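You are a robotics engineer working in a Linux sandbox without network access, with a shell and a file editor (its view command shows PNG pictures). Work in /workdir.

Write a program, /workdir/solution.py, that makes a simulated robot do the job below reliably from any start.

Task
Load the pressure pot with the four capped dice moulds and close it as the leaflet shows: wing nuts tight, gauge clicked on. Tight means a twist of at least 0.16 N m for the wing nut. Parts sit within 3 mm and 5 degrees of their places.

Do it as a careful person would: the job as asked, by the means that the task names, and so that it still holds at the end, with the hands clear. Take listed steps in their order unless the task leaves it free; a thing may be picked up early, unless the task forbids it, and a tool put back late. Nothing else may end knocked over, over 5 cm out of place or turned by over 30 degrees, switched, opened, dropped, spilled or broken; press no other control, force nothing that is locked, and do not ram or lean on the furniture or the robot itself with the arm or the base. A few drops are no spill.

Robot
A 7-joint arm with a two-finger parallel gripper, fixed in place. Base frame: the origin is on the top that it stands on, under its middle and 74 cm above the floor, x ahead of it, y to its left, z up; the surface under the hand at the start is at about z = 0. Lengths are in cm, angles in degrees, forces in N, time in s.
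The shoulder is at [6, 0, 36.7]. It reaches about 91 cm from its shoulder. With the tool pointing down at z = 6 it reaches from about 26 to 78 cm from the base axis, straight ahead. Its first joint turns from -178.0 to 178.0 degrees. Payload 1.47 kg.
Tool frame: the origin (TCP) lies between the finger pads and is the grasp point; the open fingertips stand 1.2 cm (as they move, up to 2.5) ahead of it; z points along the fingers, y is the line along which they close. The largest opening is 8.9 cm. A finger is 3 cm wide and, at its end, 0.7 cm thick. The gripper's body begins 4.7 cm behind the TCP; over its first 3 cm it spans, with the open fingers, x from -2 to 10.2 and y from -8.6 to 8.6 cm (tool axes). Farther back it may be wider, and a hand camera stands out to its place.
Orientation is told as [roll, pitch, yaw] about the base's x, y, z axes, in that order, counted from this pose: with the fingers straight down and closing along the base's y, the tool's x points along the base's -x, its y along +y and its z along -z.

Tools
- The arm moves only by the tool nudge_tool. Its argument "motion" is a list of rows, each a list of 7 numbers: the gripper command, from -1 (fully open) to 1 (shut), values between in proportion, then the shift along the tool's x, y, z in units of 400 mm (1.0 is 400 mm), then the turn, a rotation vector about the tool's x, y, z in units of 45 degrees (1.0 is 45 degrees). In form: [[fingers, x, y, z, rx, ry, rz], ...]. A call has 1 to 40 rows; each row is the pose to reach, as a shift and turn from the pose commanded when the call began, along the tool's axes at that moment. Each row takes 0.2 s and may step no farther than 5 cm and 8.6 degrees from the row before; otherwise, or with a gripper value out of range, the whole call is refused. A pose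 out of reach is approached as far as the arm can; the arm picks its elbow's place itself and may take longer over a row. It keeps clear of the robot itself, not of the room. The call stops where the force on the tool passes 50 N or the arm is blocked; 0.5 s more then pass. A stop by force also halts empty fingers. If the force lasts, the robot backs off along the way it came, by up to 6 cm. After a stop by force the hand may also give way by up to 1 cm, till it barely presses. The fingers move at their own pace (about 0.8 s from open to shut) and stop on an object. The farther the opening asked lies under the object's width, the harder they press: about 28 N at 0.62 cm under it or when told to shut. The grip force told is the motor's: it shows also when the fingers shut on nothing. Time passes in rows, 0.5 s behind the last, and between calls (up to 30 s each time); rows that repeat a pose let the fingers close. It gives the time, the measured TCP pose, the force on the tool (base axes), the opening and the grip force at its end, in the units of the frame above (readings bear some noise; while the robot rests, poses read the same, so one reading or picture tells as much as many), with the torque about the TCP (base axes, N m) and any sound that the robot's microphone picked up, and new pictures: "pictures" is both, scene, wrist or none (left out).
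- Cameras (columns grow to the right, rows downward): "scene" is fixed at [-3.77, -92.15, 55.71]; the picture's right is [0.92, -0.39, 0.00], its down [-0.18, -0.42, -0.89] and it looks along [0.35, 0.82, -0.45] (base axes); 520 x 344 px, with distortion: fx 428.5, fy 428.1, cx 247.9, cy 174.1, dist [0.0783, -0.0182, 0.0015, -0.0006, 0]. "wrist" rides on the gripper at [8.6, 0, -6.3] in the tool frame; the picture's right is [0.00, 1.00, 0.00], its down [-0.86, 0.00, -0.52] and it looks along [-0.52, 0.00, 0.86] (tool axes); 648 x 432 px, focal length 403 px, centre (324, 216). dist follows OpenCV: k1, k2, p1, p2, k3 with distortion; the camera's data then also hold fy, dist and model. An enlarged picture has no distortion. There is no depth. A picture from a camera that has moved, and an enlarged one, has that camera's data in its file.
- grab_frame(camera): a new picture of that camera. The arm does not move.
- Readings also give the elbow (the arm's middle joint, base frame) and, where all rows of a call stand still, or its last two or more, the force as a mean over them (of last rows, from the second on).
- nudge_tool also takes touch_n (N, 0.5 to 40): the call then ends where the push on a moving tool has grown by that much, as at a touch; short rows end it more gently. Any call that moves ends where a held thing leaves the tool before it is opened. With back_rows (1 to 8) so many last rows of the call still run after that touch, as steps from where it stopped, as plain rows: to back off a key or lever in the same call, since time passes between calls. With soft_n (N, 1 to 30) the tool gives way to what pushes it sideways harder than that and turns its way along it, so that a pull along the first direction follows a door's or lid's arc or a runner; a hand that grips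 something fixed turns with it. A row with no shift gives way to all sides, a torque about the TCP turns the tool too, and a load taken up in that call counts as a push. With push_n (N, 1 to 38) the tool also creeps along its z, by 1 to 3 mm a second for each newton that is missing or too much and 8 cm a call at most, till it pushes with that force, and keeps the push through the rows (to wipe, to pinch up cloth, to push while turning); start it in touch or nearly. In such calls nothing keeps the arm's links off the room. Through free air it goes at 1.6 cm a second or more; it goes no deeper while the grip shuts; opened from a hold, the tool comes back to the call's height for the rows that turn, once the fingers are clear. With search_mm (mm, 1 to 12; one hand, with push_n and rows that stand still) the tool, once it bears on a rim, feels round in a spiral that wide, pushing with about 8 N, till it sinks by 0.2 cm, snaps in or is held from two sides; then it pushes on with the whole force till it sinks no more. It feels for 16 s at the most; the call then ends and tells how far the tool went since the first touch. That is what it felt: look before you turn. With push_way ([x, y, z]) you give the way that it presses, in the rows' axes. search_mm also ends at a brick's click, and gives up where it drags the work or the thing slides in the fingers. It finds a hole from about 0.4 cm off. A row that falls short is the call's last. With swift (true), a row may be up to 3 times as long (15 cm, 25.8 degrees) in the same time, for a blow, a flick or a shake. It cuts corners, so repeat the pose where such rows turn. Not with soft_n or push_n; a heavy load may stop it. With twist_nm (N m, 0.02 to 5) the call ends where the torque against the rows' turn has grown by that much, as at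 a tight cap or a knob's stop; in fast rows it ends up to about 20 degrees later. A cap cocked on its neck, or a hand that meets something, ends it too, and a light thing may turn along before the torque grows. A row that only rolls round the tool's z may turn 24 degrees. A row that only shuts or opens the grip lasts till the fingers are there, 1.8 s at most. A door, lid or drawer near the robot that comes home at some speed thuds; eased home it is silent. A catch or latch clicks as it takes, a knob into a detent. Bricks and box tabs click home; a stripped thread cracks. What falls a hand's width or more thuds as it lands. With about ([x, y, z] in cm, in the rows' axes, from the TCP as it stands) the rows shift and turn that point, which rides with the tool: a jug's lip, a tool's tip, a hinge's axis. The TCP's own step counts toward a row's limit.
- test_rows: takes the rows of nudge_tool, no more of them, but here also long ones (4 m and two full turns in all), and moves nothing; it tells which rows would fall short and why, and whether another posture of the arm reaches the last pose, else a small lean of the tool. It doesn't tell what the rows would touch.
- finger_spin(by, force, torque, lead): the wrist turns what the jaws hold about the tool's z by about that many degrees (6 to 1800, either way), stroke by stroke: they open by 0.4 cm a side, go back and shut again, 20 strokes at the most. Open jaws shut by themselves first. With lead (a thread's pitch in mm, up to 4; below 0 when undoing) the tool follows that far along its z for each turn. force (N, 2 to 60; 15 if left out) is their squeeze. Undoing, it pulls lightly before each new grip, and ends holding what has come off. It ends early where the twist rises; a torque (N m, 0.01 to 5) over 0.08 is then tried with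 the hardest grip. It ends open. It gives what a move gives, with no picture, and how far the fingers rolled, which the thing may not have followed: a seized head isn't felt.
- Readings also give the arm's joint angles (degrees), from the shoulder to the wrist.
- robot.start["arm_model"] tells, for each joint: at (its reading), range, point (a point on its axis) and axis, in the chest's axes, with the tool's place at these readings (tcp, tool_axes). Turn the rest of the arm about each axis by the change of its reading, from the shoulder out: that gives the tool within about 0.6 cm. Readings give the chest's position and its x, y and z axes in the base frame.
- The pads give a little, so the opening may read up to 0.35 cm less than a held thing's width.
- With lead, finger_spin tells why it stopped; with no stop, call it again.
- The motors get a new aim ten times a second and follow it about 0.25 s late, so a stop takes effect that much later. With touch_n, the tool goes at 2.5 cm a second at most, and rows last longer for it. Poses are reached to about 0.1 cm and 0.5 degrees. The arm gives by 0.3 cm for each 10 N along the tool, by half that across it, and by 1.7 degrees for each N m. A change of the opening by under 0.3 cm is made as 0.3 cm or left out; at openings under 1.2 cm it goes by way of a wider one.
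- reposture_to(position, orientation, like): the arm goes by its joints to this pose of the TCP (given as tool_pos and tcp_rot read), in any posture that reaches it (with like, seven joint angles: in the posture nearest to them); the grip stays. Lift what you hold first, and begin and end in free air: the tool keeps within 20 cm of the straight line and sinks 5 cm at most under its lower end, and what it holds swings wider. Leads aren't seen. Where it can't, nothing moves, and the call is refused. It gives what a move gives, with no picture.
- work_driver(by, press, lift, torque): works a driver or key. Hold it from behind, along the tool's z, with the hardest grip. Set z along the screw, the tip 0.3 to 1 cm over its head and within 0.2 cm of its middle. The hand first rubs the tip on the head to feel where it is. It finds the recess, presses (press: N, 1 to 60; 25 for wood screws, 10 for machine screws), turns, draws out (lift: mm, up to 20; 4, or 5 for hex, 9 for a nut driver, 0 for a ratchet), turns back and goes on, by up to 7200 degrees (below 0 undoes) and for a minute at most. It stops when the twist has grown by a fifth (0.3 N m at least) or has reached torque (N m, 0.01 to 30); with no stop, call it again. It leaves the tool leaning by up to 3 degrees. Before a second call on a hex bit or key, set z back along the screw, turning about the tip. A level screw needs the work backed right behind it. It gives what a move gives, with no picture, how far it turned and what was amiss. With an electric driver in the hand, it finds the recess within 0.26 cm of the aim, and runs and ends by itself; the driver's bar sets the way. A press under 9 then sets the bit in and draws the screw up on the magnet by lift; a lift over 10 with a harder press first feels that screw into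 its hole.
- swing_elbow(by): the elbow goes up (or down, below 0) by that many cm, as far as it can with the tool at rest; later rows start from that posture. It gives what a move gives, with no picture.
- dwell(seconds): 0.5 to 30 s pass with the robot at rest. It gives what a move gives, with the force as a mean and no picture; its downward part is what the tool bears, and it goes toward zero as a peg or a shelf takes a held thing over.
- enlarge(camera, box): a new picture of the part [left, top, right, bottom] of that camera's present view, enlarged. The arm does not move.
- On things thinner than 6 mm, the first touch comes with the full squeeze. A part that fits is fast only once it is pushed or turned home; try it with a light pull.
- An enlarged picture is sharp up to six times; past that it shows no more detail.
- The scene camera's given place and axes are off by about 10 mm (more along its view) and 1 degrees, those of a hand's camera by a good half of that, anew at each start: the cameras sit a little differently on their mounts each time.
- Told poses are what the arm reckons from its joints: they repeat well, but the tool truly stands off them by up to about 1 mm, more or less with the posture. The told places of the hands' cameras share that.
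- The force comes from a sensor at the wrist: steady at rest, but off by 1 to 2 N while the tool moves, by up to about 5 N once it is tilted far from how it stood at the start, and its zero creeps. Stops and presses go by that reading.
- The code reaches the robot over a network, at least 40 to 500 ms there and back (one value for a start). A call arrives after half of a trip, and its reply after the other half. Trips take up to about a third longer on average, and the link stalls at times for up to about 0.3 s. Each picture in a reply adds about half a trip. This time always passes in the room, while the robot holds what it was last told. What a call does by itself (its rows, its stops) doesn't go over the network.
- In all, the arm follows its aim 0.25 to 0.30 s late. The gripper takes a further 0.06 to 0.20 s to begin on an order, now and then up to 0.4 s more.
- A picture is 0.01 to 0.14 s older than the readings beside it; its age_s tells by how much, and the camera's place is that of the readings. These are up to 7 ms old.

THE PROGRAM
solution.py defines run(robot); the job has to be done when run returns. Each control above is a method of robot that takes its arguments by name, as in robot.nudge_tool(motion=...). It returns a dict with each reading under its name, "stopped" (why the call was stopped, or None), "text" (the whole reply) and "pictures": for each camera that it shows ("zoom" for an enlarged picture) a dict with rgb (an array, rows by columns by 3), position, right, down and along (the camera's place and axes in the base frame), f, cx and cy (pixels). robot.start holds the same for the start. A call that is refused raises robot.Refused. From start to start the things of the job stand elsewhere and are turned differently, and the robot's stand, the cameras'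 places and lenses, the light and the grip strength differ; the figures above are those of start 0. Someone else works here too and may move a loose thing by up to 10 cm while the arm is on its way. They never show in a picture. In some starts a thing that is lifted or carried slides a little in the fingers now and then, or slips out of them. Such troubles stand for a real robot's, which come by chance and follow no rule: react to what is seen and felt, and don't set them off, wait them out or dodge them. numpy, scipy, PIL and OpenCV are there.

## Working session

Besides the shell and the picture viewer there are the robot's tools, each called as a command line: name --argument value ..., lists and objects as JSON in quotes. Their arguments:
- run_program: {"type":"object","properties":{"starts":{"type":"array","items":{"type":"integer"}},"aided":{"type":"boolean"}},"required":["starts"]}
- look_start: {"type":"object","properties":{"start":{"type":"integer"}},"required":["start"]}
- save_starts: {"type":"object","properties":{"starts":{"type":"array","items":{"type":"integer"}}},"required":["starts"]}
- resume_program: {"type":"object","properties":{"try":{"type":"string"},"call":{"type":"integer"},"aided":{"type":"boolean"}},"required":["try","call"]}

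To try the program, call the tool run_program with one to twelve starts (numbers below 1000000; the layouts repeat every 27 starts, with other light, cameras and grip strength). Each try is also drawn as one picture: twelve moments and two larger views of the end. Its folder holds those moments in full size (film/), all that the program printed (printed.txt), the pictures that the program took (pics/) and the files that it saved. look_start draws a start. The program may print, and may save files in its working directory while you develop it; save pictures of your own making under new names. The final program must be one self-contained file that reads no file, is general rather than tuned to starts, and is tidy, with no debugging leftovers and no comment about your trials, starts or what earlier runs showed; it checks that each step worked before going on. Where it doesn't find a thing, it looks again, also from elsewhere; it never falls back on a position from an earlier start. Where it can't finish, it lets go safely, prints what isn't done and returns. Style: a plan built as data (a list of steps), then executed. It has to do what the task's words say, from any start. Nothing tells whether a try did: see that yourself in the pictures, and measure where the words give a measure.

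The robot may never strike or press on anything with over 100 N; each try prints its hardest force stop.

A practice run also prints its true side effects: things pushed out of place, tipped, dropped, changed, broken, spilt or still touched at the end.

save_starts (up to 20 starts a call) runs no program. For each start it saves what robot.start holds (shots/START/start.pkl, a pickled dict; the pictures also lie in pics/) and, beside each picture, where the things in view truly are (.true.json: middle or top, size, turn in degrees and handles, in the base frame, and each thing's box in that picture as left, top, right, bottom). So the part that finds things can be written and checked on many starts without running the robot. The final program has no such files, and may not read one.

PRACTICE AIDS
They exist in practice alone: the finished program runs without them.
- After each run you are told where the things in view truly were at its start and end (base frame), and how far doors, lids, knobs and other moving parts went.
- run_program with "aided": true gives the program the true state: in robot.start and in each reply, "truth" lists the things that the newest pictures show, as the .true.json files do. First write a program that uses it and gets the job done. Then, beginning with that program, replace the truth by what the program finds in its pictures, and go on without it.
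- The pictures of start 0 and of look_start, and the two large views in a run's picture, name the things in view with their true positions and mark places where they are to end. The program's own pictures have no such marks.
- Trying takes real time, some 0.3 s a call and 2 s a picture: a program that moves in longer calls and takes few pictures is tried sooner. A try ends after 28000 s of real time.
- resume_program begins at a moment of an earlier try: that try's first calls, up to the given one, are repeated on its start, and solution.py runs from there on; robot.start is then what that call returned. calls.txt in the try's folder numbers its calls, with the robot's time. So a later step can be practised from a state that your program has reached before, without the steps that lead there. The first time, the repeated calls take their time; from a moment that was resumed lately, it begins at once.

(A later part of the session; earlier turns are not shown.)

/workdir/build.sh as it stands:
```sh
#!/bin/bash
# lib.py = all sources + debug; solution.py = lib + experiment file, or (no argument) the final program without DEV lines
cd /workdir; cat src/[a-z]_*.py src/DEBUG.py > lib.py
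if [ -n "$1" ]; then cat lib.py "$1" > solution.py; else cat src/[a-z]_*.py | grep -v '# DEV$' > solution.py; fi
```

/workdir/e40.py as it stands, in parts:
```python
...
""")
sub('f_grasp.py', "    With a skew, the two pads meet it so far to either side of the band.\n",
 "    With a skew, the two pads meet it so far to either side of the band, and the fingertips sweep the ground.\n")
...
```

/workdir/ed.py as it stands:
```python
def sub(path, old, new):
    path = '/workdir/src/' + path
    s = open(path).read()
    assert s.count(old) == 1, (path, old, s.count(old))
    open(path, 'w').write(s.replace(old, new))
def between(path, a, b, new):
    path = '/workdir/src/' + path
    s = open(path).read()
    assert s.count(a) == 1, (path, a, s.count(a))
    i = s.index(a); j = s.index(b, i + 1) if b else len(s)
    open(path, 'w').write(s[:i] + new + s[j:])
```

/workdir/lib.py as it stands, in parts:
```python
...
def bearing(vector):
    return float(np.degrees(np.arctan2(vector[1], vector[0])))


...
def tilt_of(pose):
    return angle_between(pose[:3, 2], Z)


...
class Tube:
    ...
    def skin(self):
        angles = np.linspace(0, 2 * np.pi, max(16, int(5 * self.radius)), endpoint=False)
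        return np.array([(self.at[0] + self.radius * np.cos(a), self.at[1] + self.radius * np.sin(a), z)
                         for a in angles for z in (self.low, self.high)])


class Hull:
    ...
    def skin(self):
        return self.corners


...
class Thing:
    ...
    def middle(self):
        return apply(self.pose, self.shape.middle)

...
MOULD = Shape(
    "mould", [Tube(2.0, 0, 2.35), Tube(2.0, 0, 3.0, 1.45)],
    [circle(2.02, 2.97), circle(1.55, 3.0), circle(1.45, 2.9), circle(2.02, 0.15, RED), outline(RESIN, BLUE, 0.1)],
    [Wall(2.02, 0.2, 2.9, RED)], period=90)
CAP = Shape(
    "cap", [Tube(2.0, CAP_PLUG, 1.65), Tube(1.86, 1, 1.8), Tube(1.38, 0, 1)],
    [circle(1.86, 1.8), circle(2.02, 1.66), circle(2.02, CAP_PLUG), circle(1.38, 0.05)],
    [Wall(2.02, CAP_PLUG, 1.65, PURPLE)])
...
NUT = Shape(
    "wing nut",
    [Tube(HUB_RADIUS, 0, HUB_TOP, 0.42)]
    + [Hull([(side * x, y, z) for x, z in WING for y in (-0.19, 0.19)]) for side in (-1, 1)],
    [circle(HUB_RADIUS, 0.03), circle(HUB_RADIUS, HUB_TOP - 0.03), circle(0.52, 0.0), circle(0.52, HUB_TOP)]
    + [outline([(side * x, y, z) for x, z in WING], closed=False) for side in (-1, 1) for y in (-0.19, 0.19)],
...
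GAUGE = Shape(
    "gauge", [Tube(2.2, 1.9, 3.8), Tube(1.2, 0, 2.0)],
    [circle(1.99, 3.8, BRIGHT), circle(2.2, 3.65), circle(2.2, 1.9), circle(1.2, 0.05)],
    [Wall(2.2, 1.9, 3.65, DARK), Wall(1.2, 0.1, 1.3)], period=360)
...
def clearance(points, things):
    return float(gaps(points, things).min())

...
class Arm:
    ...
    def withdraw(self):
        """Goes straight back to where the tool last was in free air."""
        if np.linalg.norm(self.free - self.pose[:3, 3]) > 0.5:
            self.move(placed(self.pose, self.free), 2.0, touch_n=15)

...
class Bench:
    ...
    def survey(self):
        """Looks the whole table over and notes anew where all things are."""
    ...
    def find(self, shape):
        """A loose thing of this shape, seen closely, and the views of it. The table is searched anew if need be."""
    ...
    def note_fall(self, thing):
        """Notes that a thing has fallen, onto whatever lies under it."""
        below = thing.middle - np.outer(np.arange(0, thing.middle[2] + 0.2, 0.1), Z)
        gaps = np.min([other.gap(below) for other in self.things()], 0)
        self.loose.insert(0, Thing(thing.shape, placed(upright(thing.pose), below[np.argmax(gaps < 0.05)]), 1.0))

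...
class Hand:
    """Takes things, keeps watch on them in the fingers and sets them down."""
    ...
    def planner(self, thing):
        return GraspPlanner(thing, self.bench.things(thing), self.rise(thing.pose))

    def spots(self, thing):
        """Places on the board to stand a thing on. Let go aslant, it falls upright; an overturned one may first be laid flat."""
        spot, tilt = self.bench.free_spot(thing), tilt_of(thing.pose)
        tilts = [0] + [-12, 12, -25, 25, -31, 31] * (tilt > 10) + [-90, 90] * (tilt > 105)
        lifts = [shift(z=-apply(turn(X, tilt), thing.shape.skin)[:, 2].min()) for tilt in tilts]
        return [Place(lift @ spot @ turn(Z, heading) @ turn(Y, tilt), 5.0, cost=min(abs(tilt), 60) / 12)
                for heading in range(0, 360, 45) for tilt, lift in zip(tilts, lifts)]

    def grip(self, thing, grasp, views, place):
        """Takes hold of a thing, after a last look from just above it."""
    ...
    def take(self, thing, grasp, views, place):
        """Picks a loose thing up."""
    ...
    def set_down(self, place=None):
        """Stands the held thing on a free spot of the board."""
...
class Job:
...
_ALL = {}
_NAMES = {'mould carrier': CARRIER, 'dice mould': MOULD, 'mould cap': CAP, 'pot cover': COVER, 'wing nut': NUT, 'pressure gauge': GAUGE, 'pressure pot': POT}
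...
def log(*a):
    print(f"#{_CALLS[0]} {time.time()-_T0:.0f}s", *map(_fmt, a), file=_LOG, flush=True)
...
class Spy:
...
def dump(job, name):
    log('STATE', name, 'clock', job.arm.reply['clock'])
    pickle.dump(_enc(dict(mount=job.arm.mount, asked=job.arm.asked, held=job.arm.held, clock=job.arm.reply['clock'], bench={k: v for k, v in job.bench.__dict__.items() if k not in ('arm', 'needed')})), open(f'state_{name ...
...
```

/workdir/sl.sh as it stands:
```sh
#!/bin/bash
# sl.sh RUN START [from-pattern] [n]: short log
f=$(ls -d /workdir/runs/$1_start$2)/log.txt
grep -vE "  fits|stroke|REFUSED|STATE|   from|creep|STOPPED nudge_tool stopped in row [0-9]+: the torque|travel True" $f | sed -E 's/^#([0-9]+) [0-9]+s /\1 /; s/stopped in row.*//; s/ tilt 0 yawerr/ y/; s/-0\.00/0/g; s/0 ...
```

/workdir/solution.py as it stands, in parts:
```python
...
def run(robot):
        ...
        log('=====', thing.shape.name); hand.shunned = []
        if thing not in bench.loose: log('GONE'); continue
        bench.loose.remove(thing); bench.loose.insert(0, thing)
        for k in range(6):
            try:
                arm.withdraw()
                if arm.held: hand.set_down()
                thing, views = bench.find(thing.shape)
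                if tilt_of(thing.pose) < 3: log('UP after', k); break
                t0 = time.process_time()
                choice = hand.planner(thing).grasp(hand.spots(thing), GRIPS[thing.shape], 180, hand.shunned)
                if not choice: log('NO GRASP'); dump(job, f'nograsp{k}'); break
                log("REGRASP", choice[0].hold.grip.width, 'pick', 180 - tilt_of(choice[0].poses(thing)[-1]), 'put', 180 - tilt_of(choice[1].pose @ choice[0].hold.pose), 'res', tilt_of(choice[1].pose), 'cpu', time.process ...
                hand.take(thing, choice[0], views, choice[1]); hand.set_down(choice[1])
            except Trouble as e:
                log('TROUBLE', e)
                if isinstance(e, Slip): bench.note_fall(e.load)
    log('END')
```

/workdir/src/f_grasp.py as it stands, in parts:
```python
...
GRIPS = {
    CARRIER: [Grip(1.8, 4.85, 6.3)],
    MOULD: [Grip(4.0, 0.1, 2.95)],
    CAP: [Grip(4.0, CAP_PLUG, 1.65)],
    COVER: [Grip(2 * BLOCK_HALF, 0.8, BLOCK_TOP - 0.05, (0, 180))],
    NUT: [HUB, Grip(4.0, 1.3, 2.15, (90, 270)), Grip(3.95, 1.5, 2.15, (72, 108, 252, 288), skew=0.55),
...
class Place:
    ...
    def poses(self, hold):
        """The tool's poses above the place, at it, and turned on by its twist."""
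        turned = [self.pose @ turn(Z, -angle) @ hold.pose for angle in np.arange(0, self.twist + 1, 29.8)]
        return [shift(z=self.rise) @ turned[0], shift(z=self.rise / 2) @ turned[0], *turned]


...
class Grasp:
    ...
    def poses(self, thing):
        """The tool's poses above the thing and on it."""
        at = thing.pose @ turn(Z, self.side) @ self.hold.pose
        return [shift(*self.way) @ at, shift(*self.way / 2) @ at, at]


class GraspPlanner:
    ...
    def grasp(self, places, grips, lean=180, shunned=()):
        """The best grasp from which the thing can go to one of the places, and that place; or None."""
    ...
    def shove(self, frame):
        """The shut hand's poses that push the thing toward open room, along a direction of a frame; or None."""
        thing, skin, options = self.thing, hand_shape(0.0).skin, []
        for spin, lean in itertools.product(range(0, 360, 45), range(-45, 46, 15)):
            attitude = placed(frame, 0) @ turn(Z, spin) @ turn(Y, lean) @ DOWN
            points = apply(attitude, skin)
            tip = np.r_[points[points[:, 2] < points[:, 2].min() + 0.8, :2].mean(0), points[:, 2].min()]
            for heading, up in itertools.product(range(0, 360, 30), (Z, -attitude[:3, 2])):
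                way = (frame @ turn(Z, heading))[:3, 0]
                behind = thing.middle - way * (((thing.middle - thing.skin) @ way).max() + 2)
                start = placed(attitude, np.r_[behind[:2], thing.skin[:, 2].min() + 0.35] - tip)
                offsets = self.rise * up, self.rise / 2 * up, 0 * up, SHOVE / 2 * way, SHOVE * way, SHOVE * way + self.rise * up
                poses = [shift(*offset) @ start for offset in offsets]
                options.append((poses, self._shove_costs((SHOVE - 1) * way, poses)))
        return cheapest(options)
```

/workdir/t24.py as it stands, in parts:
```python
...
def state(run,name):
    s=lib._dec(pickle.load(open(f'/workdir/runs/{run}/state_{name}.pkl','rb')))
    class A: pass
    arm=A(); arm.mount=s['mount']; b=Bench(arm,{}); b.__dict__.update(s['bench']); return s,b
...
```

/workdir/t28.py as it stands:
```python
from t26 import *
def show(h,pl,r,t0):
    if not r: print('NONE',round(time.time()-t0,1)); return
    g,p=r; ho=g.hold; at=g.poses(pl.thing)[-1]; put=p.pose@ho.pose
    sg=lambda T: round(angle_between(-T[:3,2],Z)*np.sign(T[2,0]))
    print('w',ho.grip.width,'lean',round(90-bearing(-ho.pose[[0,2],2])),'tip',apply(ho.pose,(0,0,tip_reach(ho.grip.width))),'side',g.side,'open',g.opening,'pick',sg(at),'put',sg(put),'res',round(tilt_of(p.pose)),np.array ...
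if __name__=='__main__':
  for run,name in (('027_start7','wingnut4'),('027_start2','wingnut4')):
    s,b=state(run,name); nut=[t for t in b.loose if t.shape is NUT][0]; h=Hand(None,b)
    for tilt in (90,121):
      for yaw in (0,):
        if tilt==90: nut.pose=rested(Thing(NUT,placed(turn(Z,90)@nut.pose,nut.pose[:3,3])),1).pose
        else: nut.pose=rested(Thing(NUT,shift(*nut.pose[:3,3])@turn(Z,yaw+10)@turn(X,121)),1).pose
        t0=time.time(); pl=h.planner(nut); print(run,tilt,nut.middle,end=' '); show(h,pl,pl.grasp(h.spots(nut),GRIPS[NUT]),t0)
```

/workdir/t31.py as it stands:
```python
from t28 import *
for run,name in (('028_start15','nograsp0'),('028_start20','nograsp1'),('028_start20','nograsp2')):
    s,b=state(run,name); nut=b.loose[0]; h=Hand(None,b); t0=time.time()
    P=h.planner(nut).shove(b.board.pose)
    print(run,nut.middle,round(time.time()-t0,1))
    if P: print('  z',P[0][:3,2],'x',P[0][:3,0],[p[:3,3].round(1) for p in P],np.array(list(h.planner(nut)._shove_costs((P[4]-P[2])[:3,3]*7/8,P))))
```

```bash
cd /workdir && cat > e41.py <<'EOF'
from ed import *
sub('f_grasp.py', """            for heading, up in itertools.product(range(0, 360, 30), (Z, -attitude[:3, 2])):
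""", """            for heading, up, level in itertools.product(range(0, 360, 30), (Z, -attitude[:3, 2]), levels):
""")
sub('f_grasp.py', "np.r_[behind[:2], thing.skin[:, 2].min() + 0.35] - tip)", "np.r_[behind[:2], level] - tip)")
sub('f_grasp.py', """        for spin, lean in itertools.product(range(0, 360, 45), range(-45, 46, 15)):
""", """        levels = thing.skin[:, 2].min() + 0.35, thing.middle[2] - 0.2
        for spin, lean in itertools.product(range(0, 360, 45), range(-45, 46, 15)):
""")
EOF
python e41.py && ./build.sh x4.py && python t31.py
cat > x4.py <<'EOF'

def run(robot):
    job = Job(Spy(robot)); bench, hand, arm = job.bench, job.hand, job.arm
    bench.survey()
    hard = []
    for t in _ALL.values():
        sh = _NAMES.get(t['name'])
        if sh in (NUT, CAP, MOULD, GAUGE) and t['tilt'] > 5:
            c = [x for x in bench.loose if x.shape is sh and np.linalg.norm(x.middle[:2] - t['centre'][:2]) < 2.5]
            log('HARD', t['name'], t['centre'], t['tilt'], len(c))
            hard += c[:1]
    for thing in hard:
        log('=====', thing.shape.name); hand.shunned = []
        if thing not in bench.loose: log('GONE'); continue
        for k in range(7):
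            try:
                if thing in bench.loose: bench.loose.remove(thing); bench.loose.insert(0, thing)
                arm.withdraw()
                if arm.held: hand.set_down()
                thing, views = bench.find(thing.shape)
                if tilt_of(thing.pose) < 3: log('UP after', k); break
                t0 = time.process_time()
                choice = hand.planner(thing).grasp(hand.spots(thing), GRIPS[thing.shape], 180, hand.shunned)
                if not choice: log('NO GRASP'); dump(job, f'nograsp{k}'); hand.shove(thing); continue
                log("REGRASP", choice[0].hold.grip.width, 'pick', 180 - tilt_of(choice[0].poses(thing)[-1]), 'put', 180 - tilt_of(choice[1].pose @ choice[0].hold.pose), 'res', tilt_of(choice[1].pose), 'cpu', time.process_time() - t0)
                hand.take(thing, choice[0], views, choice[1]); hand.set_down(choice[1])
            except Trouble as e:
                log('TROUBLE', e)
                if isinstance(e, Slip): bench.note_fall(e.load)
    log('END')
EOF
./build.sh x4.py
```

```text
028_start15 [ 10.84 -22.56   0.84] 4.9
  z [ 0.    0.26 -0.97] x [-0.   -0.97 -0.26] [array([ 10.8, -19. ,   8.1]), array([ 10.8, -19. ,   5.6]), array([ 10.8, -19. ,   3.1]), array([ 10.8, -23. ,   3.1]), array([ 10.8, -27. ,   3.1]), array([ 10.8, -27. ,   8.1])] [0.22 0.   0.33 0.02 0.   0.2  0.17 0.17 0.   0.  ]
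028_start20 [ 10.84 -44.21   0.84] 0.7
  z [ 0.26 -0.   -0.97] x [-0.97  0.   -0.26] [array([ 10.5, -48.2,   8.4]), array([ 10.5, -48.2,   5.9]), array([ 10.5, -48.2,   3.4]), array([ 10.5, -44.2,   3.4]), array([ 10.5, -40.2,   3.4]), array([ 10.5, -40.2,   8.4])] [0.   0.   0.33 0.   0.   0.02 0.1  0.1  0.   0.  ]
028_start20 [ 12.12 -14.65   1.57] 11.2
```

```bash
cd /workdir && cat > t32.py <<'EOF'
from t28 import *
import lib
s,b=state('028_start20','nograsp2'); nut=b.loose[0]; h=Hand(None,b)
C=collections.Counter()
def ch(options):
    for poses,costs in options:
        for k,c in enumerate(costs):
            if c==np.inf: C[k, round(bearing((poses[4]-poses[2])[:3,3]))]+=1; break
        else: C['ok']+=1
lib.cheapest=ch
h.planner(nut).shove(b.board.pose); print(sorted(C.items(),key=str))
print(clearance(nut.skin,[b.board]))
EOF
python t32.py
```

```text
[((1, -30), 224), ((1, -60), 224), ((1, 0), 224), ((1, 120), 224), ((1, 30), 224), ((1, 60), 224), ((1, 90), 224), ((3, -120), 204), ((3, -150), 139), ((3, -90), 223), ((3, 150), 113), ((3, 180), 119), ((4, -120), 14), ((4, -150), 50), ((4, -90), 1), ((4, 150), 71), ((4, 180), 89), ((5, -120), 5), ((5, -150), 31), ((5, 150), 39), ((5, 180), 16), ((6, -120), 1), ((6, -150), 4), ((6, 150), 1)]
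-0.16864396061265752
```

run_program --starts '[2,15,20,25,26,14,16,23,10,8]' --aided true

```text
start 2: the program ran to its end; ended at 284 s after 149 calls; force stops 0; side effects: none; picture: runs/029_start2/film.png
truly, at the start (base frame, cm): mould carrier middle [22.5, 11.0, 4.2], turned -90.0 degrees; dice mould middle [18.5, 29.5, 2.5], turned 90.0 degrees; mould cap middle [34.0, 32.6, 1.9], turned -169.0 degrees; dice mould middle [18.5, 22.1, 2.5], turned 90.0 degrees; mould cap middle [34.7, 21.4, 1.9], turned 30.0 degrees; dice mould middle [38.5, 39.2, 1.5], turned 150.0 degrees; mould cap middle [45.4, 33.4, 1.9], turned 6.0 degrees; dice mould middle [26.0, 22.1, 2.5], turned 90.0 degrees; mould cap middle [44.8, -19.0, 1.9], turned 81.0 degrees; pot cover middle [39.6, -48.0, 3.5], turned -42.0 degrees; wing nut middle [11.3, -43.9, 1.1], turned -82.0 degrees; wing nut middle [9.3, -30.2, 1.1], turned 137.0 degrees; wing nut middle [15.0, -30.3, 2.1], turned -75.0 degrees; wing nut middle [19.3, -56.6, 0.7], turned -4.0 degrees; pressure gauge middle [43.7, -8.5, 2.9], turned 34.0 degrees; pressure pot middle [26.5, -10.0, 6.0], turned -90.0 degrees
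truly, at the end (base frame, cm): mould carrier middle [22.5, 11.0, 4.2], turned -90.0 degrees; dice mould middle [18.5, 29.5, 2.5], turned 90.0 degrees; mould cap middle [34.0, 32.6, 1.9], turned -169.0 degrees; dice mould middle [18.5, 22.1, 2.5], turned 90.0 degrees; mould cap middle [34.7, 21.4, 1.9], turned 30.0 degrees; dice mould middle [38.5, 39.2, 1.5], turned 150.0 degrees; mould cap middle [45.4, 33.4, 1.9], turned 6.0 degrees; dice mould middle [26.0, 22.1, 2.5], turned 90.0 degrees; mould cap middle [44.8, -19.0, 1.9], turned 81.0 degrees; pot cover middle [39.6, -48.0, 3.5], turned -42.0 degrees; wing nut middle [11.3, -43.9, 1.1], turned -82.0 degrees; wing nut middle [9.3, -30.2, 1.1], turned 137.0 degrees; wing nut middle [15.0, -30.3, 2.1], turned -75.0 degrees; wing nut middle [28.1, -31.9, 2.1], turned 25.0 degrees; pressure gauge middle [43.7, -8.5, 2.9], turned 34.0 degrees; pressure pot middle [26.5, -10.0, 6.0], turned -90.0 degrees
solution.py:912: UserWarning: Gimbal lock detected. Setting third angle to zero since it is not possible to uniquely determine all angles.
  return self._stride(start, (start + end) / 2) and self._stride((start + end) / 2, end)

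start 15: the program ran to its end; ended at 643 s after 322 calls; force stops 1, the hardest at 50 N; side effects: none; picture: runs/029_start15/film.png
truly, at the start (base frame, cm): mould carrier middle [22.5, 11.0, 4.2], turned -90.0 degrees; mould cap middle [33.6, 28.6, 1.9], turned -1.0 degrees; mould cap middle [37.5, 22.1, 1.9], turned 90.0 degrees; dice mould middle [28.2, 26.2, 2.5], turned -86.0 degrees; mould cap middle [45.8, 35.0, 1.4], turned -77.0 degrees; dice mould middle [36.1, 35.7, 2.0], turned 99.0 degrees; pot cover middle [43.3, -47.5, 3.5], turned 90.0 degrees; wing nut middle [10.2, -29.8, 0.7], turned 98.0 degrees; wing nut middle [24.5, -25.3, 2.1], turned -96.0 degrees; wing nut middle [10.8, -22.6, 0.8], turned -85.0 degrees; wing nut middle [13.6, -50.9, 2.1], turned -144.0 degrees; pressure gauge middle [32.3, -25.2, 2.9], turned 157.0 degrees; pot leaflet middle [59.1, -9.6, 13.3], turned -89.0 degrees; pressure pot middle [26.5, -10.0, 6.0], turned -90.0 degrees; blue carrying board middle [30.0, -10.0, 0.5], turned -90.0 degrees
truly, at the end (base frame, cm): mould carrier middle [22.5, 11.0, 4.2], turned -90.0 degrees; mould cap middle [33.6, 28.6, 1.9], turned -1.0 degrees; dice mould middle [28.2, 26.2, 2.5], turned -86.0 degrees; mould cap middle [23.8, -38.4, 1.9], turned -168.0 degrees; pot cover middle [43.3, -47.5, 3.5], turned 90.0 degrees; wing nut middle [23.9, -48.7, 2.1], turned 115.0 degrees; wing nut middle [24.5, -25.3, 2.1], turned -96.0 degrees; wing nut middle [15.0, -33.4, 2.1], turned -154.0 degrees; wing nut middle [13.6, -50.9, 2.1], turned -144.0 degrees; pressure gauge middle [32.3, -25.2, 2.9], turned 157.0 degrees; pressure pot middle [26.5, -10.0, 6.0], turned -90.0 degrees; blue carrying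 board middle [30.0, -10.0, 0.5], turned -90.0 degrees

start 20: the program ran to its end; ended at 835 s after 561 calls; force stops 0; side effects: none; picture: runs/029_start20/film.png
truly, at the start (base frame, cm): mould carrier middle [22.5, 21.0, 4.2], turned -90.0 degrees; mould cap middle [38.4, 41.1, 1.9], turned 173.0 degrees; dice mould middle [18.5, 32.1, 2.5], turned 90.0 degrees; mould cap middle [38.6, 27.0, 1.9], turned 161.0 degrees; dice mould middle [32.0, 32.2, 2.5], turned 91.0 degrees; mould cap middle [47.9, 33.7, 1.5], turned -41.0 degrees; dice mould middle [26.0, 32.1, 2.5], turned 90.0 degrees; pot cover middle [39.4, -39.2, 3.5], turned -122.0 degrees; wing nut middle [18.9, -15.8, 2.1], turned -71.0 degrees; wing nut middle [12.0, -14.7, 1.6], turned -173.0 degrees; wing nut middle [9.9, -33.1, 0.7], turned -101.0 degrees; wing nut middle [10.9, -43.8, 0.8], turned -90.0 degrees; pressure gauge middle [32.0, -20.0, 2.9], turned -35.0 degrees; pot leaflet middle [59.9, -2.0, 13.3], turned -91.0 degrees
truly, at the end (base frame, cm): mould carrier middle [22.5, 21.0, 4.2], turned -90.0 degrees; dice mould middle [18.5, 32.1, 2.5], turned 90.0 degrees; dice mould middle [32.0, 32.2, 2.5], turned 91.0 degrees; mould cap middle [22.4, -28.2, 1.9], turned 145.0 degrees; dice mould middle [26.0, 32.1, 2.5], turned 90.0 degrees; pot cover middle [39.4, -39.2, 3.5], turned -122.0 degrees; wing nut middle [12.0, -14.7, 1.6], turned -173.0 degrees; wing nut middle [40.6, -13.3, 2.1], turned 162.0 degrees; wing nut middle [16.5, -40.0, 2.1], turned -107.0 degrees; pressure gauge middle [32.0, -20.0, 2.9], turned -35.0 degrees; pressure pot middle [26.5, 0.0, 6.0], turned -90.0 degrees; blue carrying board middle [30.0, 0.0, 0.5], turned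 -90.0 degrees

start 25: the program ran to its end; ended at 274 s after 163 calls; force stops 0; side effects: none; picture: runs/029_start25/film.png
truly, at the start (base frame, cm): mould carrier middle [22.5, 11.0, 4.2], turned -90.0 degrees; dice mould middle [18.5, 29.5, 2.5], turned 90.0 degrees; mould cap middle [32.3, 35.5, 1.1], turned 136.0 degrees; dice mould middle [18.5, 22.1, 2.5], turned 90.0 degrees; mould cap middle [34.8, 15.2, 1.9], turned -89.0 degrees; dice mould middle [28.3, 26.3, 2.5], turned 12.0 degrees; mould cap middle [44.2, 28.0, 1.9], turned 93.0 degrees; dice mould middle [38.5, 20.9, 2.5], turned -80.0 degrees; mould cap middle [41.6, -15.0, 1.9], turned 15.0 degrees; pot cover middle [43.9, -45.3, 3.5], turned 169.0 degrees; wing nut middle [10.7, -48.3, 0.8], turned -95.0 degrees; wing nut middle [9.1, -33.8, 1.1], turned -22.0 degrees; wing nut middle [11.2, -38.8, 1.1], turned 172.0 degrees; wing nut middle [18.2, -50.5, 2.1], turned -30.0 degrees; pressure gauge middle [42.2, -7.2, 2.9], turned 61.0 degrees; pressure pot middle [26.5, -10.0, 6.0], turned -90.0 degrees
truly, at the end (base frame, cm): mould carrier middle [22.5, 11.0, 4.2], turned -90.0 degrees; dice mould middle [18.5, 29.5, 2.5], turned 90.0 degrees; mould cap middle [28.2, -31.0, 1.9], turned 44.0 degrees; dice mould middle [18.5, 22.1, 2.5], turned 90.0 degrees; dice mould middle [28.3, 26.3, 2.5], turned 12.0 degrees; mould cap middle [44.2, 28.0, 1.9], turned 93.0 degrees; mould cap middle [41.6, -15.0, 1.9], turned 15.0 degrees; pot cover middle [43.9, -45.3, 3.5], turned 169.0 degrees; wing nut middle [23.7, -41.5, 2.1], turned -111.0 degrees; wing nut middle [9.1, -33.8, 1.1], turned -22.0 degrees; wing nut middle [11.2, -38.8, 1.1], turned 172.0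 degrees; wing nut middle [18.2, -50.5, 2.1], turned -30.0 degrees; pressure gauge middle [42.2, -7.2, 2.9], turned 61.0 degrees; pressure pot middle [26.5, -10.0, 6.0], turned -90.0 degrees; blue carrying board middle [30.0, -10.0, 0.5], turned -90.0 degrees

start 26: the program ran to its end; ended at 284 s after 158 calls; force stops 0; side effects: none; picture: runs/029_start26/film.png
truly, at the start (base frame, cm): mould carrier middle [22.5, 41.0, 4.2], turned -90.0 degrees; mould cap middle [36.9, 61.8, 1.9], turned 96.0 degrees; dice mould middle [18.5, 52.1, 2.5], turned 90.0 degrees; mould cap middle [35.5, 53.8, 1.9], turned -73.0 degrees; dice mould middle [26.0, 59.5, 2.5], turned 90.0 degrees; mould cap middle [46.7, 51.5, 1.9], turned 80.0 degrees; dice mould middle [32.1, 68.8, 1.5], turned 172.0 degrees; mould cap middle [44.8, 40.4, 1.9], turned 59.0 degrees; pot cover middle [41.2, -18.2, 3.5], turned -109.0 degrees; wing nut middle [9.1, -15.2, 1.1], turned -39.0 degrees; wing nut middle [25.0, 2.0, 2.1], turned -62.0 degrees; wing nut middle [23.4, -25.9, 0.7], turned 15.0 degrees; pressure gauge middle [41.6, 27.6, 2.9], turned -2.0 degrees; pressure pot middle [26.5, 20.0, 6.0], turned -90.0 degrees; pot leaflet middle [59.1, 19.8, 13.3], turned -88.0 degrees; blue carrying board middle [30.0, 20.0, 0.5], turned -90.0 degrees
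truly, at the end (base frame, cm): mould carrier middle [22.5, 41.0, 4.2], turned -90.0 degrees; mould cap middle [36.9, 61.8, 1.9], turned 96.0 degrees; dice mould middle [18.5, 52.1, 2.5], turned 90.0 degrees; mould cap middle [35.5, 53.8, 1.9], turned -73.0 degrees; dice mould middle [26.0, 59.5, 2.5], turned 90.0 degrees; dice mould middle [32.1, 68.8, 1.5], turned 172.0 degrees; pot cover middle [41.2, -18.2, 3.5], turned -109.0 degrees; wing nut middle [16.7, 6.2, 2.1], turned -106.0 degrees; wing nut middle [9.1, -15.2, 1.1], turned -39.0 degrees; wing nut middle [25.0, 2.0, 2.1], turned -62.0 degrees; wing nut middle [38.6, 9.1, 1.8], turned -94.0 degrees; pressure gauge middle [41.6, 27.6, 2.9], turned -2.0 degrees; pressure pot middle [26.5, 20.0, 6.0], turned -90.0 degrees; blue carrying board middle [30.0, 20.0, 0.5], turned -90.0 degrees; pot leaflet middle [59.1, 19.8, 13.3], turned -88.0 degrees

start 14: the program ran to its end; ended at 317 s after 223 calls; force stops 0; side effects: none; picture: runs/029_start14/film.png
truly, at the start (base frame, cm): mould carrier middle [22.5, 11.0, 4.2], turned -90.0 degrees; mould cap middle [35.4, 32.3, 1.9], turned 117.0 degrees; dice mould middle [18.5, 22.1, 2.5], turned 90.0 degrees; mould cap middle [37.5, 22.1, 1.9], turned 90.0 degrees; dice mould middle [25.9, 25.3, 2.5], turned 2.0 degrees; mould cap middle [48.3, 19.3, 1.4], turned -152.0 degrees; dice mould middle [32.5, 38.7, 1.5], turned 102.0 degrees; mould cap middle [37.9, 12.1, 1.9], turned 57.0 degrees; pot cover middle [37.3, -48.2, 3.5], turned 115.0 degrees; wing nut middle [11.5, -35.4, 1.2], turned -148.0 degrees; wing nut middle [11.7, -45.4, 1.3], turned 177.0 degrees; wing nut middle [14.7, -24.5, 2.1], turned -21.0 degrees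; wing nut middle [26.3, -28.0, 2.1], turned 40.0 degrees; pressure gauge middle [43.7, -4.8, 2.9], turned -106.0 degrees; pot leaflet middle [58.5, -10.0, 13.3], turned -90.0 degrees; pressure pot middle [26.5, -10.0, 6.0], turned -90.0 degrees
truly, at the end (base frame, cm): mould carrier middle [22.5, 11.0, 4.2], turned -90.0 degrees; dice mould middle [18.5, 22.1, 2.5], turned 90.0 degrees; mould cap middle [37.5, 22.1, 1.9], turned 90.0 degrees; dice mould middle [25.9, 25.3, 2.5], turned 2.0 degrees; mould cap middle [39.0, -26.1, 1.9], turned -124.0 degrees; dice mould middle [32.5, 38.7, 1.5], turned 102.0 degrees; pot cover middle [37.3, -48.2, 3.5], turned 115.0 degrees; wing nut middle [16.6, -50.0, 2.1], turned -71.0 degrees; wing nut middle [14.7, -24.5, 2.1], turned -21.0 degrees; wing nut middle [26.3, -28.0, 2.1], turned 40.0 degrees; pressure gauge middle [43.7, -4.8, 2.9], turned -106.0 degrees; pressure pot middle [26.5, -10.0, 6.0], turned -90.0 degrees; blue carrying board middle [30.0, -10.0, 0.5], turned -90.0 degrees

start 16: the program ran to its end; ended at 197 s after 103 calls; force stops 0; side effects: none; picture: runs/029_start16/film.png
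truly, at the start (base frame, cm): mould carrier middle [22.5, 11.0, 4.2], turned -90.0 degrees; dice mould middle [18.5, 29.5, 2.5], turned 90.0 degrees; mould cap middle [36.9, 32.6, 1.9], turned 119.0 degrees; dice mould middle [18.5, 22.1, 2.5], turned 90.0 degrees; mould cap middle [34.7, 22.8, 1.9], turned -94.0 degrees; dice mould middle [32.4, 39.4, 1.5], turned -99.0 degrees; mould cap middle [44.2, 35.0, 1.4], turned 67.0 degrees; dice mould middle [26.0, 22.1, 2.5], turned 90.0 degrees; mould cap middle [41.5, 4.5, 1.9], turned 118.0 degrees; pot cover middle [37.5, -48.9, 3.5], turned -160.0 degrees; wing nut middle [22.2, -25.8, 2.1], turned -155.0 degrees; wing nut middle [8.8, -33.3, 1.1], turned 85.0 degrees; wing nut middle [9.4, -45.3, 1.1], turned 125.0 degrees; wing nut middle [20.9, -53.2, 2.1], turned 160.0 degrees; pressure gauge middle [29.3, -25.9, 2.9], turned 145.0 degrees
truly, at the end (base frame, cm): mould carrier middle [22.5, 11.0, 4.2], turned -90.0 degrees; dice mould middle [18.5, 29.5, 2.5], turned 90.0 degrees; mould cap middle [36.9, 32.6, 1.9], turned 119.0 degrees; dice mould middle [18.5, 22.1, 2.5], turned 90.0 degrees; mould cap middle [34.7, 22.8, 1.9], turned -94.0 degrees; dice mould middle [32.4, 39.4, 1.5], turned -99.0 degrees; mould cap middle [40.5, 14.6, 1.9], turned -20.0 degrees; dice mould middle [26.0, 22.1, 2.5], turned 90.0 degrees; mould cap middle [41.5, 4.5, 1.9], turned 118.0 degrees; pot cover middle [37.5, -48.9, 3.5], turned -160.0 degrees; wing nut middle [22.2, -25.8, 2.1], turned -155.0 degrees; wing nut middle [8.8, -33.3, 1.1], turned 85.0 degrees; wing nut middle [9.4, -45.3, 1.1], turned 125.0 degrees; wing nut middle [20.9, -53.2, 2.1], turned 160.0 degrees; pressure gauge middle [29.3, -25.9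, 2.9], turned 145.0 degrees; pressure pot middle [26.5, -10.0, 6.0], turned -90.0 degrees

start 23: the program ran to its end; ended at 174 s after 99 calls; force stops 0; side effects: none; picture: runs/029_start23/film.png
truly, at the start (base frame, cm): mould carrier middle [22.5, 31.0, 4.2], turned -90.0 degrees; dice mould middle [18.5, 49.5, 2.5], turned 90.0 degrees; mould cap middle [33.6, 59.4, 0.9], turned 131.0 degrees; dice mould middle [18.5, 42.1, 2.5], turned 90.0 degrees; mould cap middle [37.8, 50.2, 1.9], turned -41.0 degrees; dice mould middle [33.8, 35.6, 2.5], turned -41.0 degrees; mould cap middle [46.1, 46.8, 1.9], turned 70.0 degrees; dice mould middle [25.5, 44.2, 2.5], turned -108.0 degrees; mould cap middle [44.3, 29.3, 1.9], turned 171.0 degrees; pot cover middle [38.3, -32.3, 3.5], turned -8.0 degrees; pot leaflet middle [59.4, 7.5, 13.3], turned -90.0 degrees; pressure pot middle [26.5, 10.0, 6.0], turned -90.0 degrees; blue carrying board middle [30.0, 10.0, 0.5], turned -90.0 degrees
truly, at the end (base frame, cm): mould carrier middle [22.5, 31.0, 4.2], turned -90.0 degrees; dice mould middle [18.5, 49.5, 2.5], turned 90.0 degrees; mould cap middle [33.6, 59.4, 0.9], turned 131.0 degrees; dice mould middle [18.5, 42.1, 2.5], turned 90.0 degrees; mould cap middle [37.8, 50.2, 1.9], turned -41.0 degrees; dice mould middle [33.8, 35.6, 2.5], turned -41.0 degrees; mould cap middle [46.1, 46.8, 1.9], turned 70.0 degrees; dice mould middle [25.5, 44.2, 2.5], turned -108.0 degrees; mould cap middle [44.3, 29.3, 1.9], turned 171.0 degrees; pot cover middle [38.3, -32.3, 3.5], turned -8.0 degrees; wing nut middle [38.7, -4.6, 2.1], turned 72.0 degrees; pressure gauge middle [28.4, -8.9, 2.9], turned -48.0 degrees; pressure pot middle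 [26.5, 10.0, 6.0], turned -90.0 degrees; blue carrying board middle [30.0, 10.0, 0.5], turned -90.0 degrees; pot leaflet middle [59.4, 7.5, 13.3], turned -90.0 degrees

start 10: the program ran to its end; ended at 172 s after 110 calls; force stops 0; side effects: none; picture: runs/029_start10/film.png
truly, at the start (base frame, cm): mould carrier middle [22.5, 31.0, 4.2], turned -90.0 degrees; dice mould middle [18.5, 49.5, 2.5], turned 90.0 degrees; mould cap middle [33.1, 55.5, 1.1], turned -95.0 degrees; dice mould middle [18.5, 42.1, 2.5], turned 90.0 degrees; mould cap middle [35.2, 36.0, 1.9], turned 49.0 degrees; dice mould middle [32.2, 43.4, 2.5], turned 90.0 degrees; mould cap middle [39.7, 50.0, 1.9], turned -79.0 degrees; dice mould middle [26.0, 42.1, 2.5], turned 90.0 degrees; mould cap middle [34.3, 27.2, 1.9], turned -126.0 degrees; pot cover middle [42.0, -28.8, 3.5], turned 94.0 degrees; wing nut middle [21.5, -19.7, 2.1], turned 92.0 degrees; pressure gauge middle [41.8, 10.3, 2.9], turned -55.0 degrees; pot leaflet middle [59.5, 8.3, 13.3], turned -90.0 degrees; pressure pot middle [26.5, 10.0, 6.0], turned -90.0 degrees; blue carrying board middle [30.0, 10.0, 0.5], turned -90.0 degrees
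truly, at the end (base frame, cm): mould carrier middle [22.5, 31.0, 4.2], turned -90.0 degrees; dice mould middle [18.5, 49.5, 2.5], turned 90.0 degrees; mould cap middle [37.4, -7.8, 1.9], turned -7.0 degrees; dice mould middle [18.5, 42.1, 2.5], turned 90.0 degrees; mould cap middle [35.2, 36.0, 1.9], turned 49.0 degrees; dice mould middle [32.2, 43.4, 2.5], turned 90.0 degrees; mould cap middle [39.7, 50.0, 1.9], turned -79.0 degrees; dice mould middle [26.0, 42.1, 2.5], turned 90.0 degrees; mould cap middle [34.3, 27.2, 1.9], turned -126.0 degrees; pot cover middle [42.0, -28.8, 3.5], turned 94.0 degrees; wing nut middle [21.5, -19.7, 2.1], turned 92.0 degrees; pressure gauge middle [41.8, 10.3, 2.9], turned -55.0 degrees; pressure pot middle [26.5, 10.0, 6.0], turned -90.0 degrees; blue carrying board middle [30.0, 10.0, 0.5], turned -90.0 degrees; pot leaflet middle [59.5, 8.3, 13.3], turned -90.0 degrees

start 8: the program ran to its end; ended at 193 s after 103 calls; force stops 0; side effects: none; picture: runs/029_start8/film.png
truly, at the start (base frame, cm): mould carrier middle [37.8, 6.0, 4.2], turned -135.0 degrees; mould cap middle [63.8, 14.7, 1.1], turned -77.0 degrees; dice mould middle [42.9, 16.7, 2.5], turned 45.0 degrees; mould cap middle [56.3, 3.2, 1.9], turned 45.0 degrees; dice mould middle [53.4, 16.6, 2.5], turned 45.0 degrees; mould cap middle [64.6, -0.8, 1.9], turned 23.0 degrees; dice mould middle [48.2, 11.4, 2.5], turned 45.0 degrees; mould cap middle [44.1, -6.4, 1.9], turned 170.0 degrees; pot cover middle [11.9, -34.1, 3.5], turned 135.0 degrees; wing nut middle [-6.7, -22.2, 1.1], turned -44.0 degrees; wing nut middle [-13.6, -27.7, 1.1], turned -127.0 degrees; wing nut middle [0.2, -22.1, 2.1], turned 5.0 degrees;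 wing nut middle [-7.6, -36.2, 2.1], turned -144.0 degrees; pressure gauge middle [37.2, -22.8, 2.9], turned 112.0 degrees; pressure pot middle [25.8, -11.7, 6.0], turned -135.0 degrees; pot leaflet middle [47.5, -36.1, 13.3], turned -134.0 degrees
truly, at the end (base frame, cm): mould carrier middle [37.8, 6.0, 4.2], turned -135.0 degrees; mould cap middle [54.2, -5.7, 1.9], turned 102.0 degrees; dice mould middle [42.9, 16.7, 2.5], turned 45.0 degrees; mould cap middle [56.3, 3.2, 1.9], turned 45.0 degrees; dice mould middle [53.4, 16.6, 2.5], turned 45.0 degrees; mould cap middle [64.6, -0.8, 1.9], turned 23.0 degrees; dice mould middle [48.2, 11.4, 2.5], turned 45.0 degrees; mould cap middle [44.1, -6.4, 1.9], turned 170.0 degrees; pot cover middle [11.9, -34.1, 3.5], turned 135.0 degrees; wing nut middle [-6.7, -22.2, 1.1], turned -44.0 degrees; wing nut middle [-13.6, -27.7, 1.1], turned -127.0 degrees; wing nut middle [0.2, -22.1, 2.1], turned 5.0 degrees; wing nut middle [-7.6, -36.2, 2.1], turned -144.0 degrees; pressure gauge middle [37.2, -22.8, 2.9], turned 112.0 degrees; blue carrying board middle [28.3, -14.1, 0.5], turned -135.0 degrees; pressure pot middle [25.8, -11.7, 6.0], turned -135.0 degrees
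```

```bash
cd /workdir; for s in 15 20; do echo "--- $s"; ./sl.sh 029 $s "===== wing" 90 150 | grep -vE "hover|gripped|in hand"; done; for s in 2 25 26 14 23; do echo "--- $s"; ./sl.sh 029 $s "=====" 90 150 | grep -E "grip |TROUBLE|UP|REGRASP|SHOVE|travel"; done
```

```text
--- 15
166 ===== wing nut
174 inspect wing nut 2 [10.25 -29.74 .73] tilt 121.00 score .73 | err [.05 .06 .03] tilt 121 yawerr .03
174 REGRASP 4.00 pick 1.00 put 30 res 90 cpu 6.23
182 grip 4.00 28.10 [-.40 .16 -.14] [.06 .02 0]
195 SLID | err [-.15 -.06 .03] tilt 89 yawerr .05
209 inspect wing nut 2 [24.52 -47.57 1.84] tilt 90 score .66 | err [-.08 .13 .04] tilt 90 yawerr .84
209 REGRASP 3.95 pick .07 put 65.00 res 25.00 cpu 3.35
224 grip 3.96 27.20 [-1.32 1.04 1.40] [-.01 -.04 -.28]
248 inspect wing nut 2 [23.89 -48.54 1.10] tilt 180 score .53 | err [-.01 .16 -1.00] y -8.31
248 NO GRASP
249 TROUBLE there is no way to grasp it
259 inspect wing nut 2 [23.90 -48.64 2.10] tilt 0 score .80 | err [0 .06 0] y .28
259 UP after 3
259 ===== wing nut
268 inspect wing nut 2 [10.85 -22.50 .68] tilt 91.00 score .78 | err [.05 .10 -.12] tilt 90 yawerr -.21
268 NO GRASP
274 SHOVE [-.06 -3.06 .03] 
283 inspect wing nut 2 [10.85 -24.77 .84] tilt 90 score .73 | err [.05 .03 .04] tilt 90 yawerr .11
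283 REGRASP 3.95 pick .07 put 65.00 res 25.00 cpu 3.18
297 STOPPED nudge_tool 
297 grip 3.92 27.40 [-.30 .86 3.81] [-.02 .07 -.20]
311 TROUBLE it has slipped out of the fingers
322 inspect wing nut 2 [14.99 -33.35 2.10] tilt 0 score .71 | err [-.01 .05 0] y -.22
322 UP after 2
322 END
--- 20
119 ===== wing nut
127 inspect wing nut 2 [12.07 -14.66 1.51] tilt 50.82 score .82 | err [.07 .04 -.09] tilt 51 yawerr -1.48
127 REGRASP .38 pick 29.39 put 55.00 res 25.00 cpu 7.18
142 SHORT row 1, 2 (row 1: the arm would meet the robot's body; short by 2.5 cm and .0 degrees; no clear posture reaches the last pose from here; it d
159 SHORT row 1, 2 (row 1: the arm would meet the robot's body; short by 2.5 cm and .0 degrees; no clear posture reaches the last pose from here; it d
171 SHORT row 1, 2 (row 1: the arm would meet the robot's body; short by 2.6 cm and 1.0 degrees; no clear posture reaches the last pose from here; it 
185 SHORT row 1, 2 (row 1: the arm would meet the robot's body; short by 2.5 cm and .0 degrees; no clear posture reaches the last pose from here; it d
185 TROUBLE there is no way to it
208 inspect wing nut 2 [12.04 -14.65 1.51] tilt 50.87 score .77 | err [.04 .05 -.09] tilt 51 yawerr -.93
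208 REGRASP .38 pick 19.64 put 39.00 res 31.00 cpu 7.98
216 SHORT row 1 (row 1: the arm would meet the robot's body; short by .9 cm and 1.0 degrees; no clear posture reaches the last pose from here; it does
216   travel False 2 [-57, -17, 15, 178, -25, 30, -18] [16, -15, 11]
225 SHORT row 1 (row 1: the arm would meet the robot's body; short by .6 cm and 1.0 degrees; no clear posture reaches the last pose from here; it does
225   travel False 1 [-15, -14, -34, 176, -46, 35, -4] [16, -14, 10]
236 SHORT row 1 (row 1: the arm would meet the robot's body; short by 3.4 cm and 5.0 degrees; no clear posture reaches the last pose from here; it doe
236   travel False 2 [-153, 34, 97, 168, -70, 58, 13] [17, -17, 10]
250 SHORT row 1 (row 1: the arm would meet the robot's body; short by .9 cm and 2.0 degrees; no clear posture reaches the last pose from here; it does
250   travel False 3 [14, -26, -68, 174, -66, 49, 8] [16, -15, 10]
251 TROUBLE there is no way to it
258 inspect wing nut 2 [12.07 -14.62 1.53] tilt 51.05 score .80 | err [.07 .08 -.07] tilt 51 yawerr -.92
258 NO GRASP
259 TROUBLE there is no way to grasp it
266 inspect wing nut 2 [12.09 -14.65 1.53] tilt 51.16 score .80 | err [.09 .05 -.07] tilt 51 yawerr -1.21
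266 REGRASP .38 pick 29.18 put 55.00 res 25.00 cpu 8.67
280 SHORT row 1, 2 (row 1: the arm would meet the robot's body; short by 2.5 cm and .0 degrees; no clear posture reaches the last pose from here; it d
280   travel False None [27, 50, -65, 144, -142, -41, -72] [17, -14, 9]
300 SHORT row 1, 2 (row 1: the arm would meet the robot's body; short by 2.6 cm and .0 degrees; no clear posture reaches the last pose from here; it d
310 SHORT row 1, 2 (row 1: the arm would meet the robot's body; short by 2.6 cm and .0 degrees; no clear posture reaches the last pose from here; it d
310 TROUBLE there is no way to it
321 STOPPED nudge_tool 
321   travel False 2 [-66, 2, 50, 166, 102, -23, 11] [23, -21, 14]
335 inspect wing nut 2 [12.04 -14.62 1.52] tilt 50.72 score .80 | err [.04 .08 -.08] tilt 51 yawerr -.91
335 REGRASP .38 pick 19.74 put 39.00 res 31.00 cpu 7.65
342 SHORT row 1 (row 1: the arm would meet the robot's body; short by .4 cm and 2.0 degrees; no clear posture reaches the last pose from here; it does
342   travel False 1 [77, 46, -87, 172, 57, 46, -72] [16, -14, 10]
356 SHORT row 1 (row 1: the arm would meet the robot's body; short by .5 cm and 1.0 degrees; no clear posture reaches the last pose from here; it does
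356   travel False 3 [-35, -10, -12, 173, -35, 30, -12] [18, -16, 10]
367 SHORT row 1 (row 1: the arm would meet the robot's body; short by .6 cm and 1.0 degrees; no clear posture reaches the last pose from here; it does
367   travel False 1 [-7, -15, -43, 175, -49, 36, -3] [16, -14, 10]
375 SHORT row 1 (row 1: the arm would meet the robot's body; short by .3 cm and 1.0 degrees; no clear posture reaches the last pose from here; it does
375   travel False 1 [12, -24, -66, 174, -62, 46, 5] [16, -14, 10]
376 TROUBLE there is no way to it
383 inspect wing nut 2 [12.08 -14.63 1.53] tilt 51.22 score .80 | err [.08 .07 -.07] tilt 51 yawerr -.81
383 NO GRASP
384 TROUBLE there is no way to grasp it
391 inspect wing nut 2 [12.05 -14.64 1.53] tilt 50.58 score .75 | err [.05 .06 -.07] tilt 51 yawerr -1.45
391 REGRASP .38 pick 29.61 put 55.00 res 25.00 cpu 7.97
404 SHORT row 1, 2 (row 1: the arm would meet the robot's body; short by 2.5 cm and .0 degrees; no clear posture reaches the last pose from here; it d
421 SHORT row 1, 2 (row 1: the arm would meet the robot's body; short by 2.6 cm and 1.0 degrees; no clear posture reaches the last pose from here; it 
433 SHORT row 1, 2 (row 1: the arm would meet the robot's body; short by 2.6 cm and .0 degrees; no clear posture reaches the last pose from here; it d
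433   travel False None [-55, 33, 35, 146, 134, -46, 23] [16, -14, 9]
434 TROUBLE there is no way to it
434 ===== wing nut
441 inspect wing nut 2 [9.79 -33.11 .73] tilt 121.00 score .74 | err [-.11 -.01 .03] tilt 121 yawerr .56
441 REGRASP 4.00 pick 1.00 put 30 res 90 cpu 2.96
453 grip 3.99 22.60 [.01 .07 .57] [0 0 -.01]
480 inspect wing nut 2 [41.41 -13.02 1.83] tilt 90 score .69 | err [-.09 -.02 .03] tilt 90 yawerr -.30
480 REGRASP 3.95 pick 10 put 69.00 res 31.00 cpu 5.38
493 grip 3.93 18.10 [-1.13 3.58 6.32] [0 .06 -.10]
521 inspect wing nut 2 [40.52 -13.30 2.10] tilt 0 score .71 | err [-.08 0 0] y .28
521 UP after 2
521 ===== wing nut
528 inspect wing nut 2 [10.91 -43.78 .84] tilt 90 score .76 | err [.01 .02 .04] tilt 90 yawerr -1.03
528 REGRASP 3.95 pick .07 put 65.00 res 25.00 cpu 2.24
540 grip 3.93 18.80 [.15 -.09 3.23] [-.02 .16 -.18]
561 inspect wing nut 2 [16.50 -40.06 2.10] tilt 0 score .66 | err [0 -.06 0] y -.51
561 UP after 1
561 END
--- 2
70 REGRASP 4.00 pick 1.00 put 30 res 90 cpu 4.49
79 grip 4.00 27.70 [-.29 -.17 .03] [-.03 -.01 -.01]
106 REGRASP 3.95 pick .07 put 65.00 res 25.00 cpu 3.62
115 grip 3.92 27.40 [-.99 .76 4.15] [-.03 -.05 -.22]
133 TROUBLE it has slipped out of the fingers
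149 UP after 2
--- 25
66 REGRASP 4.00 pick 21.25 put 30 res 0 cpu 4.63
79 grip 3.87 15.40 [.07 -.16 .12] [.06 .05 -.01]
107 UP after 1
120 SHOVE [.09 -7.99 .04] None .10
129 REGRASP 3.95 pick .07 put 65.00 res 25.00 cpu 3.69
142 grip 3.92 19.70 [-.06 .32 1.42] [-.07 -.02 -.21]
163 UP after 2
--- 26
74 REGRASP 4.00 pick 1.00 put 30 res 90 cpu 4.84
85 grip 4.00 27.50 [.03 -.01 .01] [.01 -.02 0]
113 REGRASP 3.95 pick .07 put 65.00 res 25.00 cpu 3.92
129 grip 3.92 21.90 [-.12 -1.74 1.94] [-.05 -.02 -.19]
132   travel False None [-11, 11, 12, 154, -9, 15, 8] [41, 2, 9]
133   travel False None [-11, 11, 12, 154, -9, 15, 8] [41, 2, 9]
134   travel False None [-11, 11, 12, 154, -9, 15, 8] [41, 2, 9]
135   travel False None [-11, 11, 12, 154, -9, 15, 8] [41, 2, 9]
136 TROUBLE there is no way to its place
136   travel False None [-11, 11, 12, 154, -9, 15, 8] [41, 2, 9]
137   travel False None [-11, 11, 12, 154, -9, 15, 8] [41, 2, 9]
142 TROUBLE it has slipped out of the fingers
158 UP after 3
--- 14
103 REGRASP 4.00 pick 13.41 put 20 res 0 cpu 5.40
116 grip 3.80 16.30 [-.18 -.29 .06] [-.02 .06 -.10]
141 UP after 1
149 REGRASP 3.95 pick 8.13 put 0 res 0 cpu 2.20
164 grip 3.92 24.80 [-.15 -.42 .02] [-.05 .03 -.31]
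182 UP after 1
189 REGRASP 3.95 pick 15.57 put 5.00 res 0 cpu 2.82
201 grip 3.92 21.70 [-.23 -.38 -.13] [.05 .07 -.34]
223 UP after 1
--- 23
61 REGRASP 3.95 pick 11.90 put 0 res 0 cpu 3.30
76 grip 3.91 16.70 [-.26 .08 .56] [.02 -.06 -.27]
99 UP after 1
```

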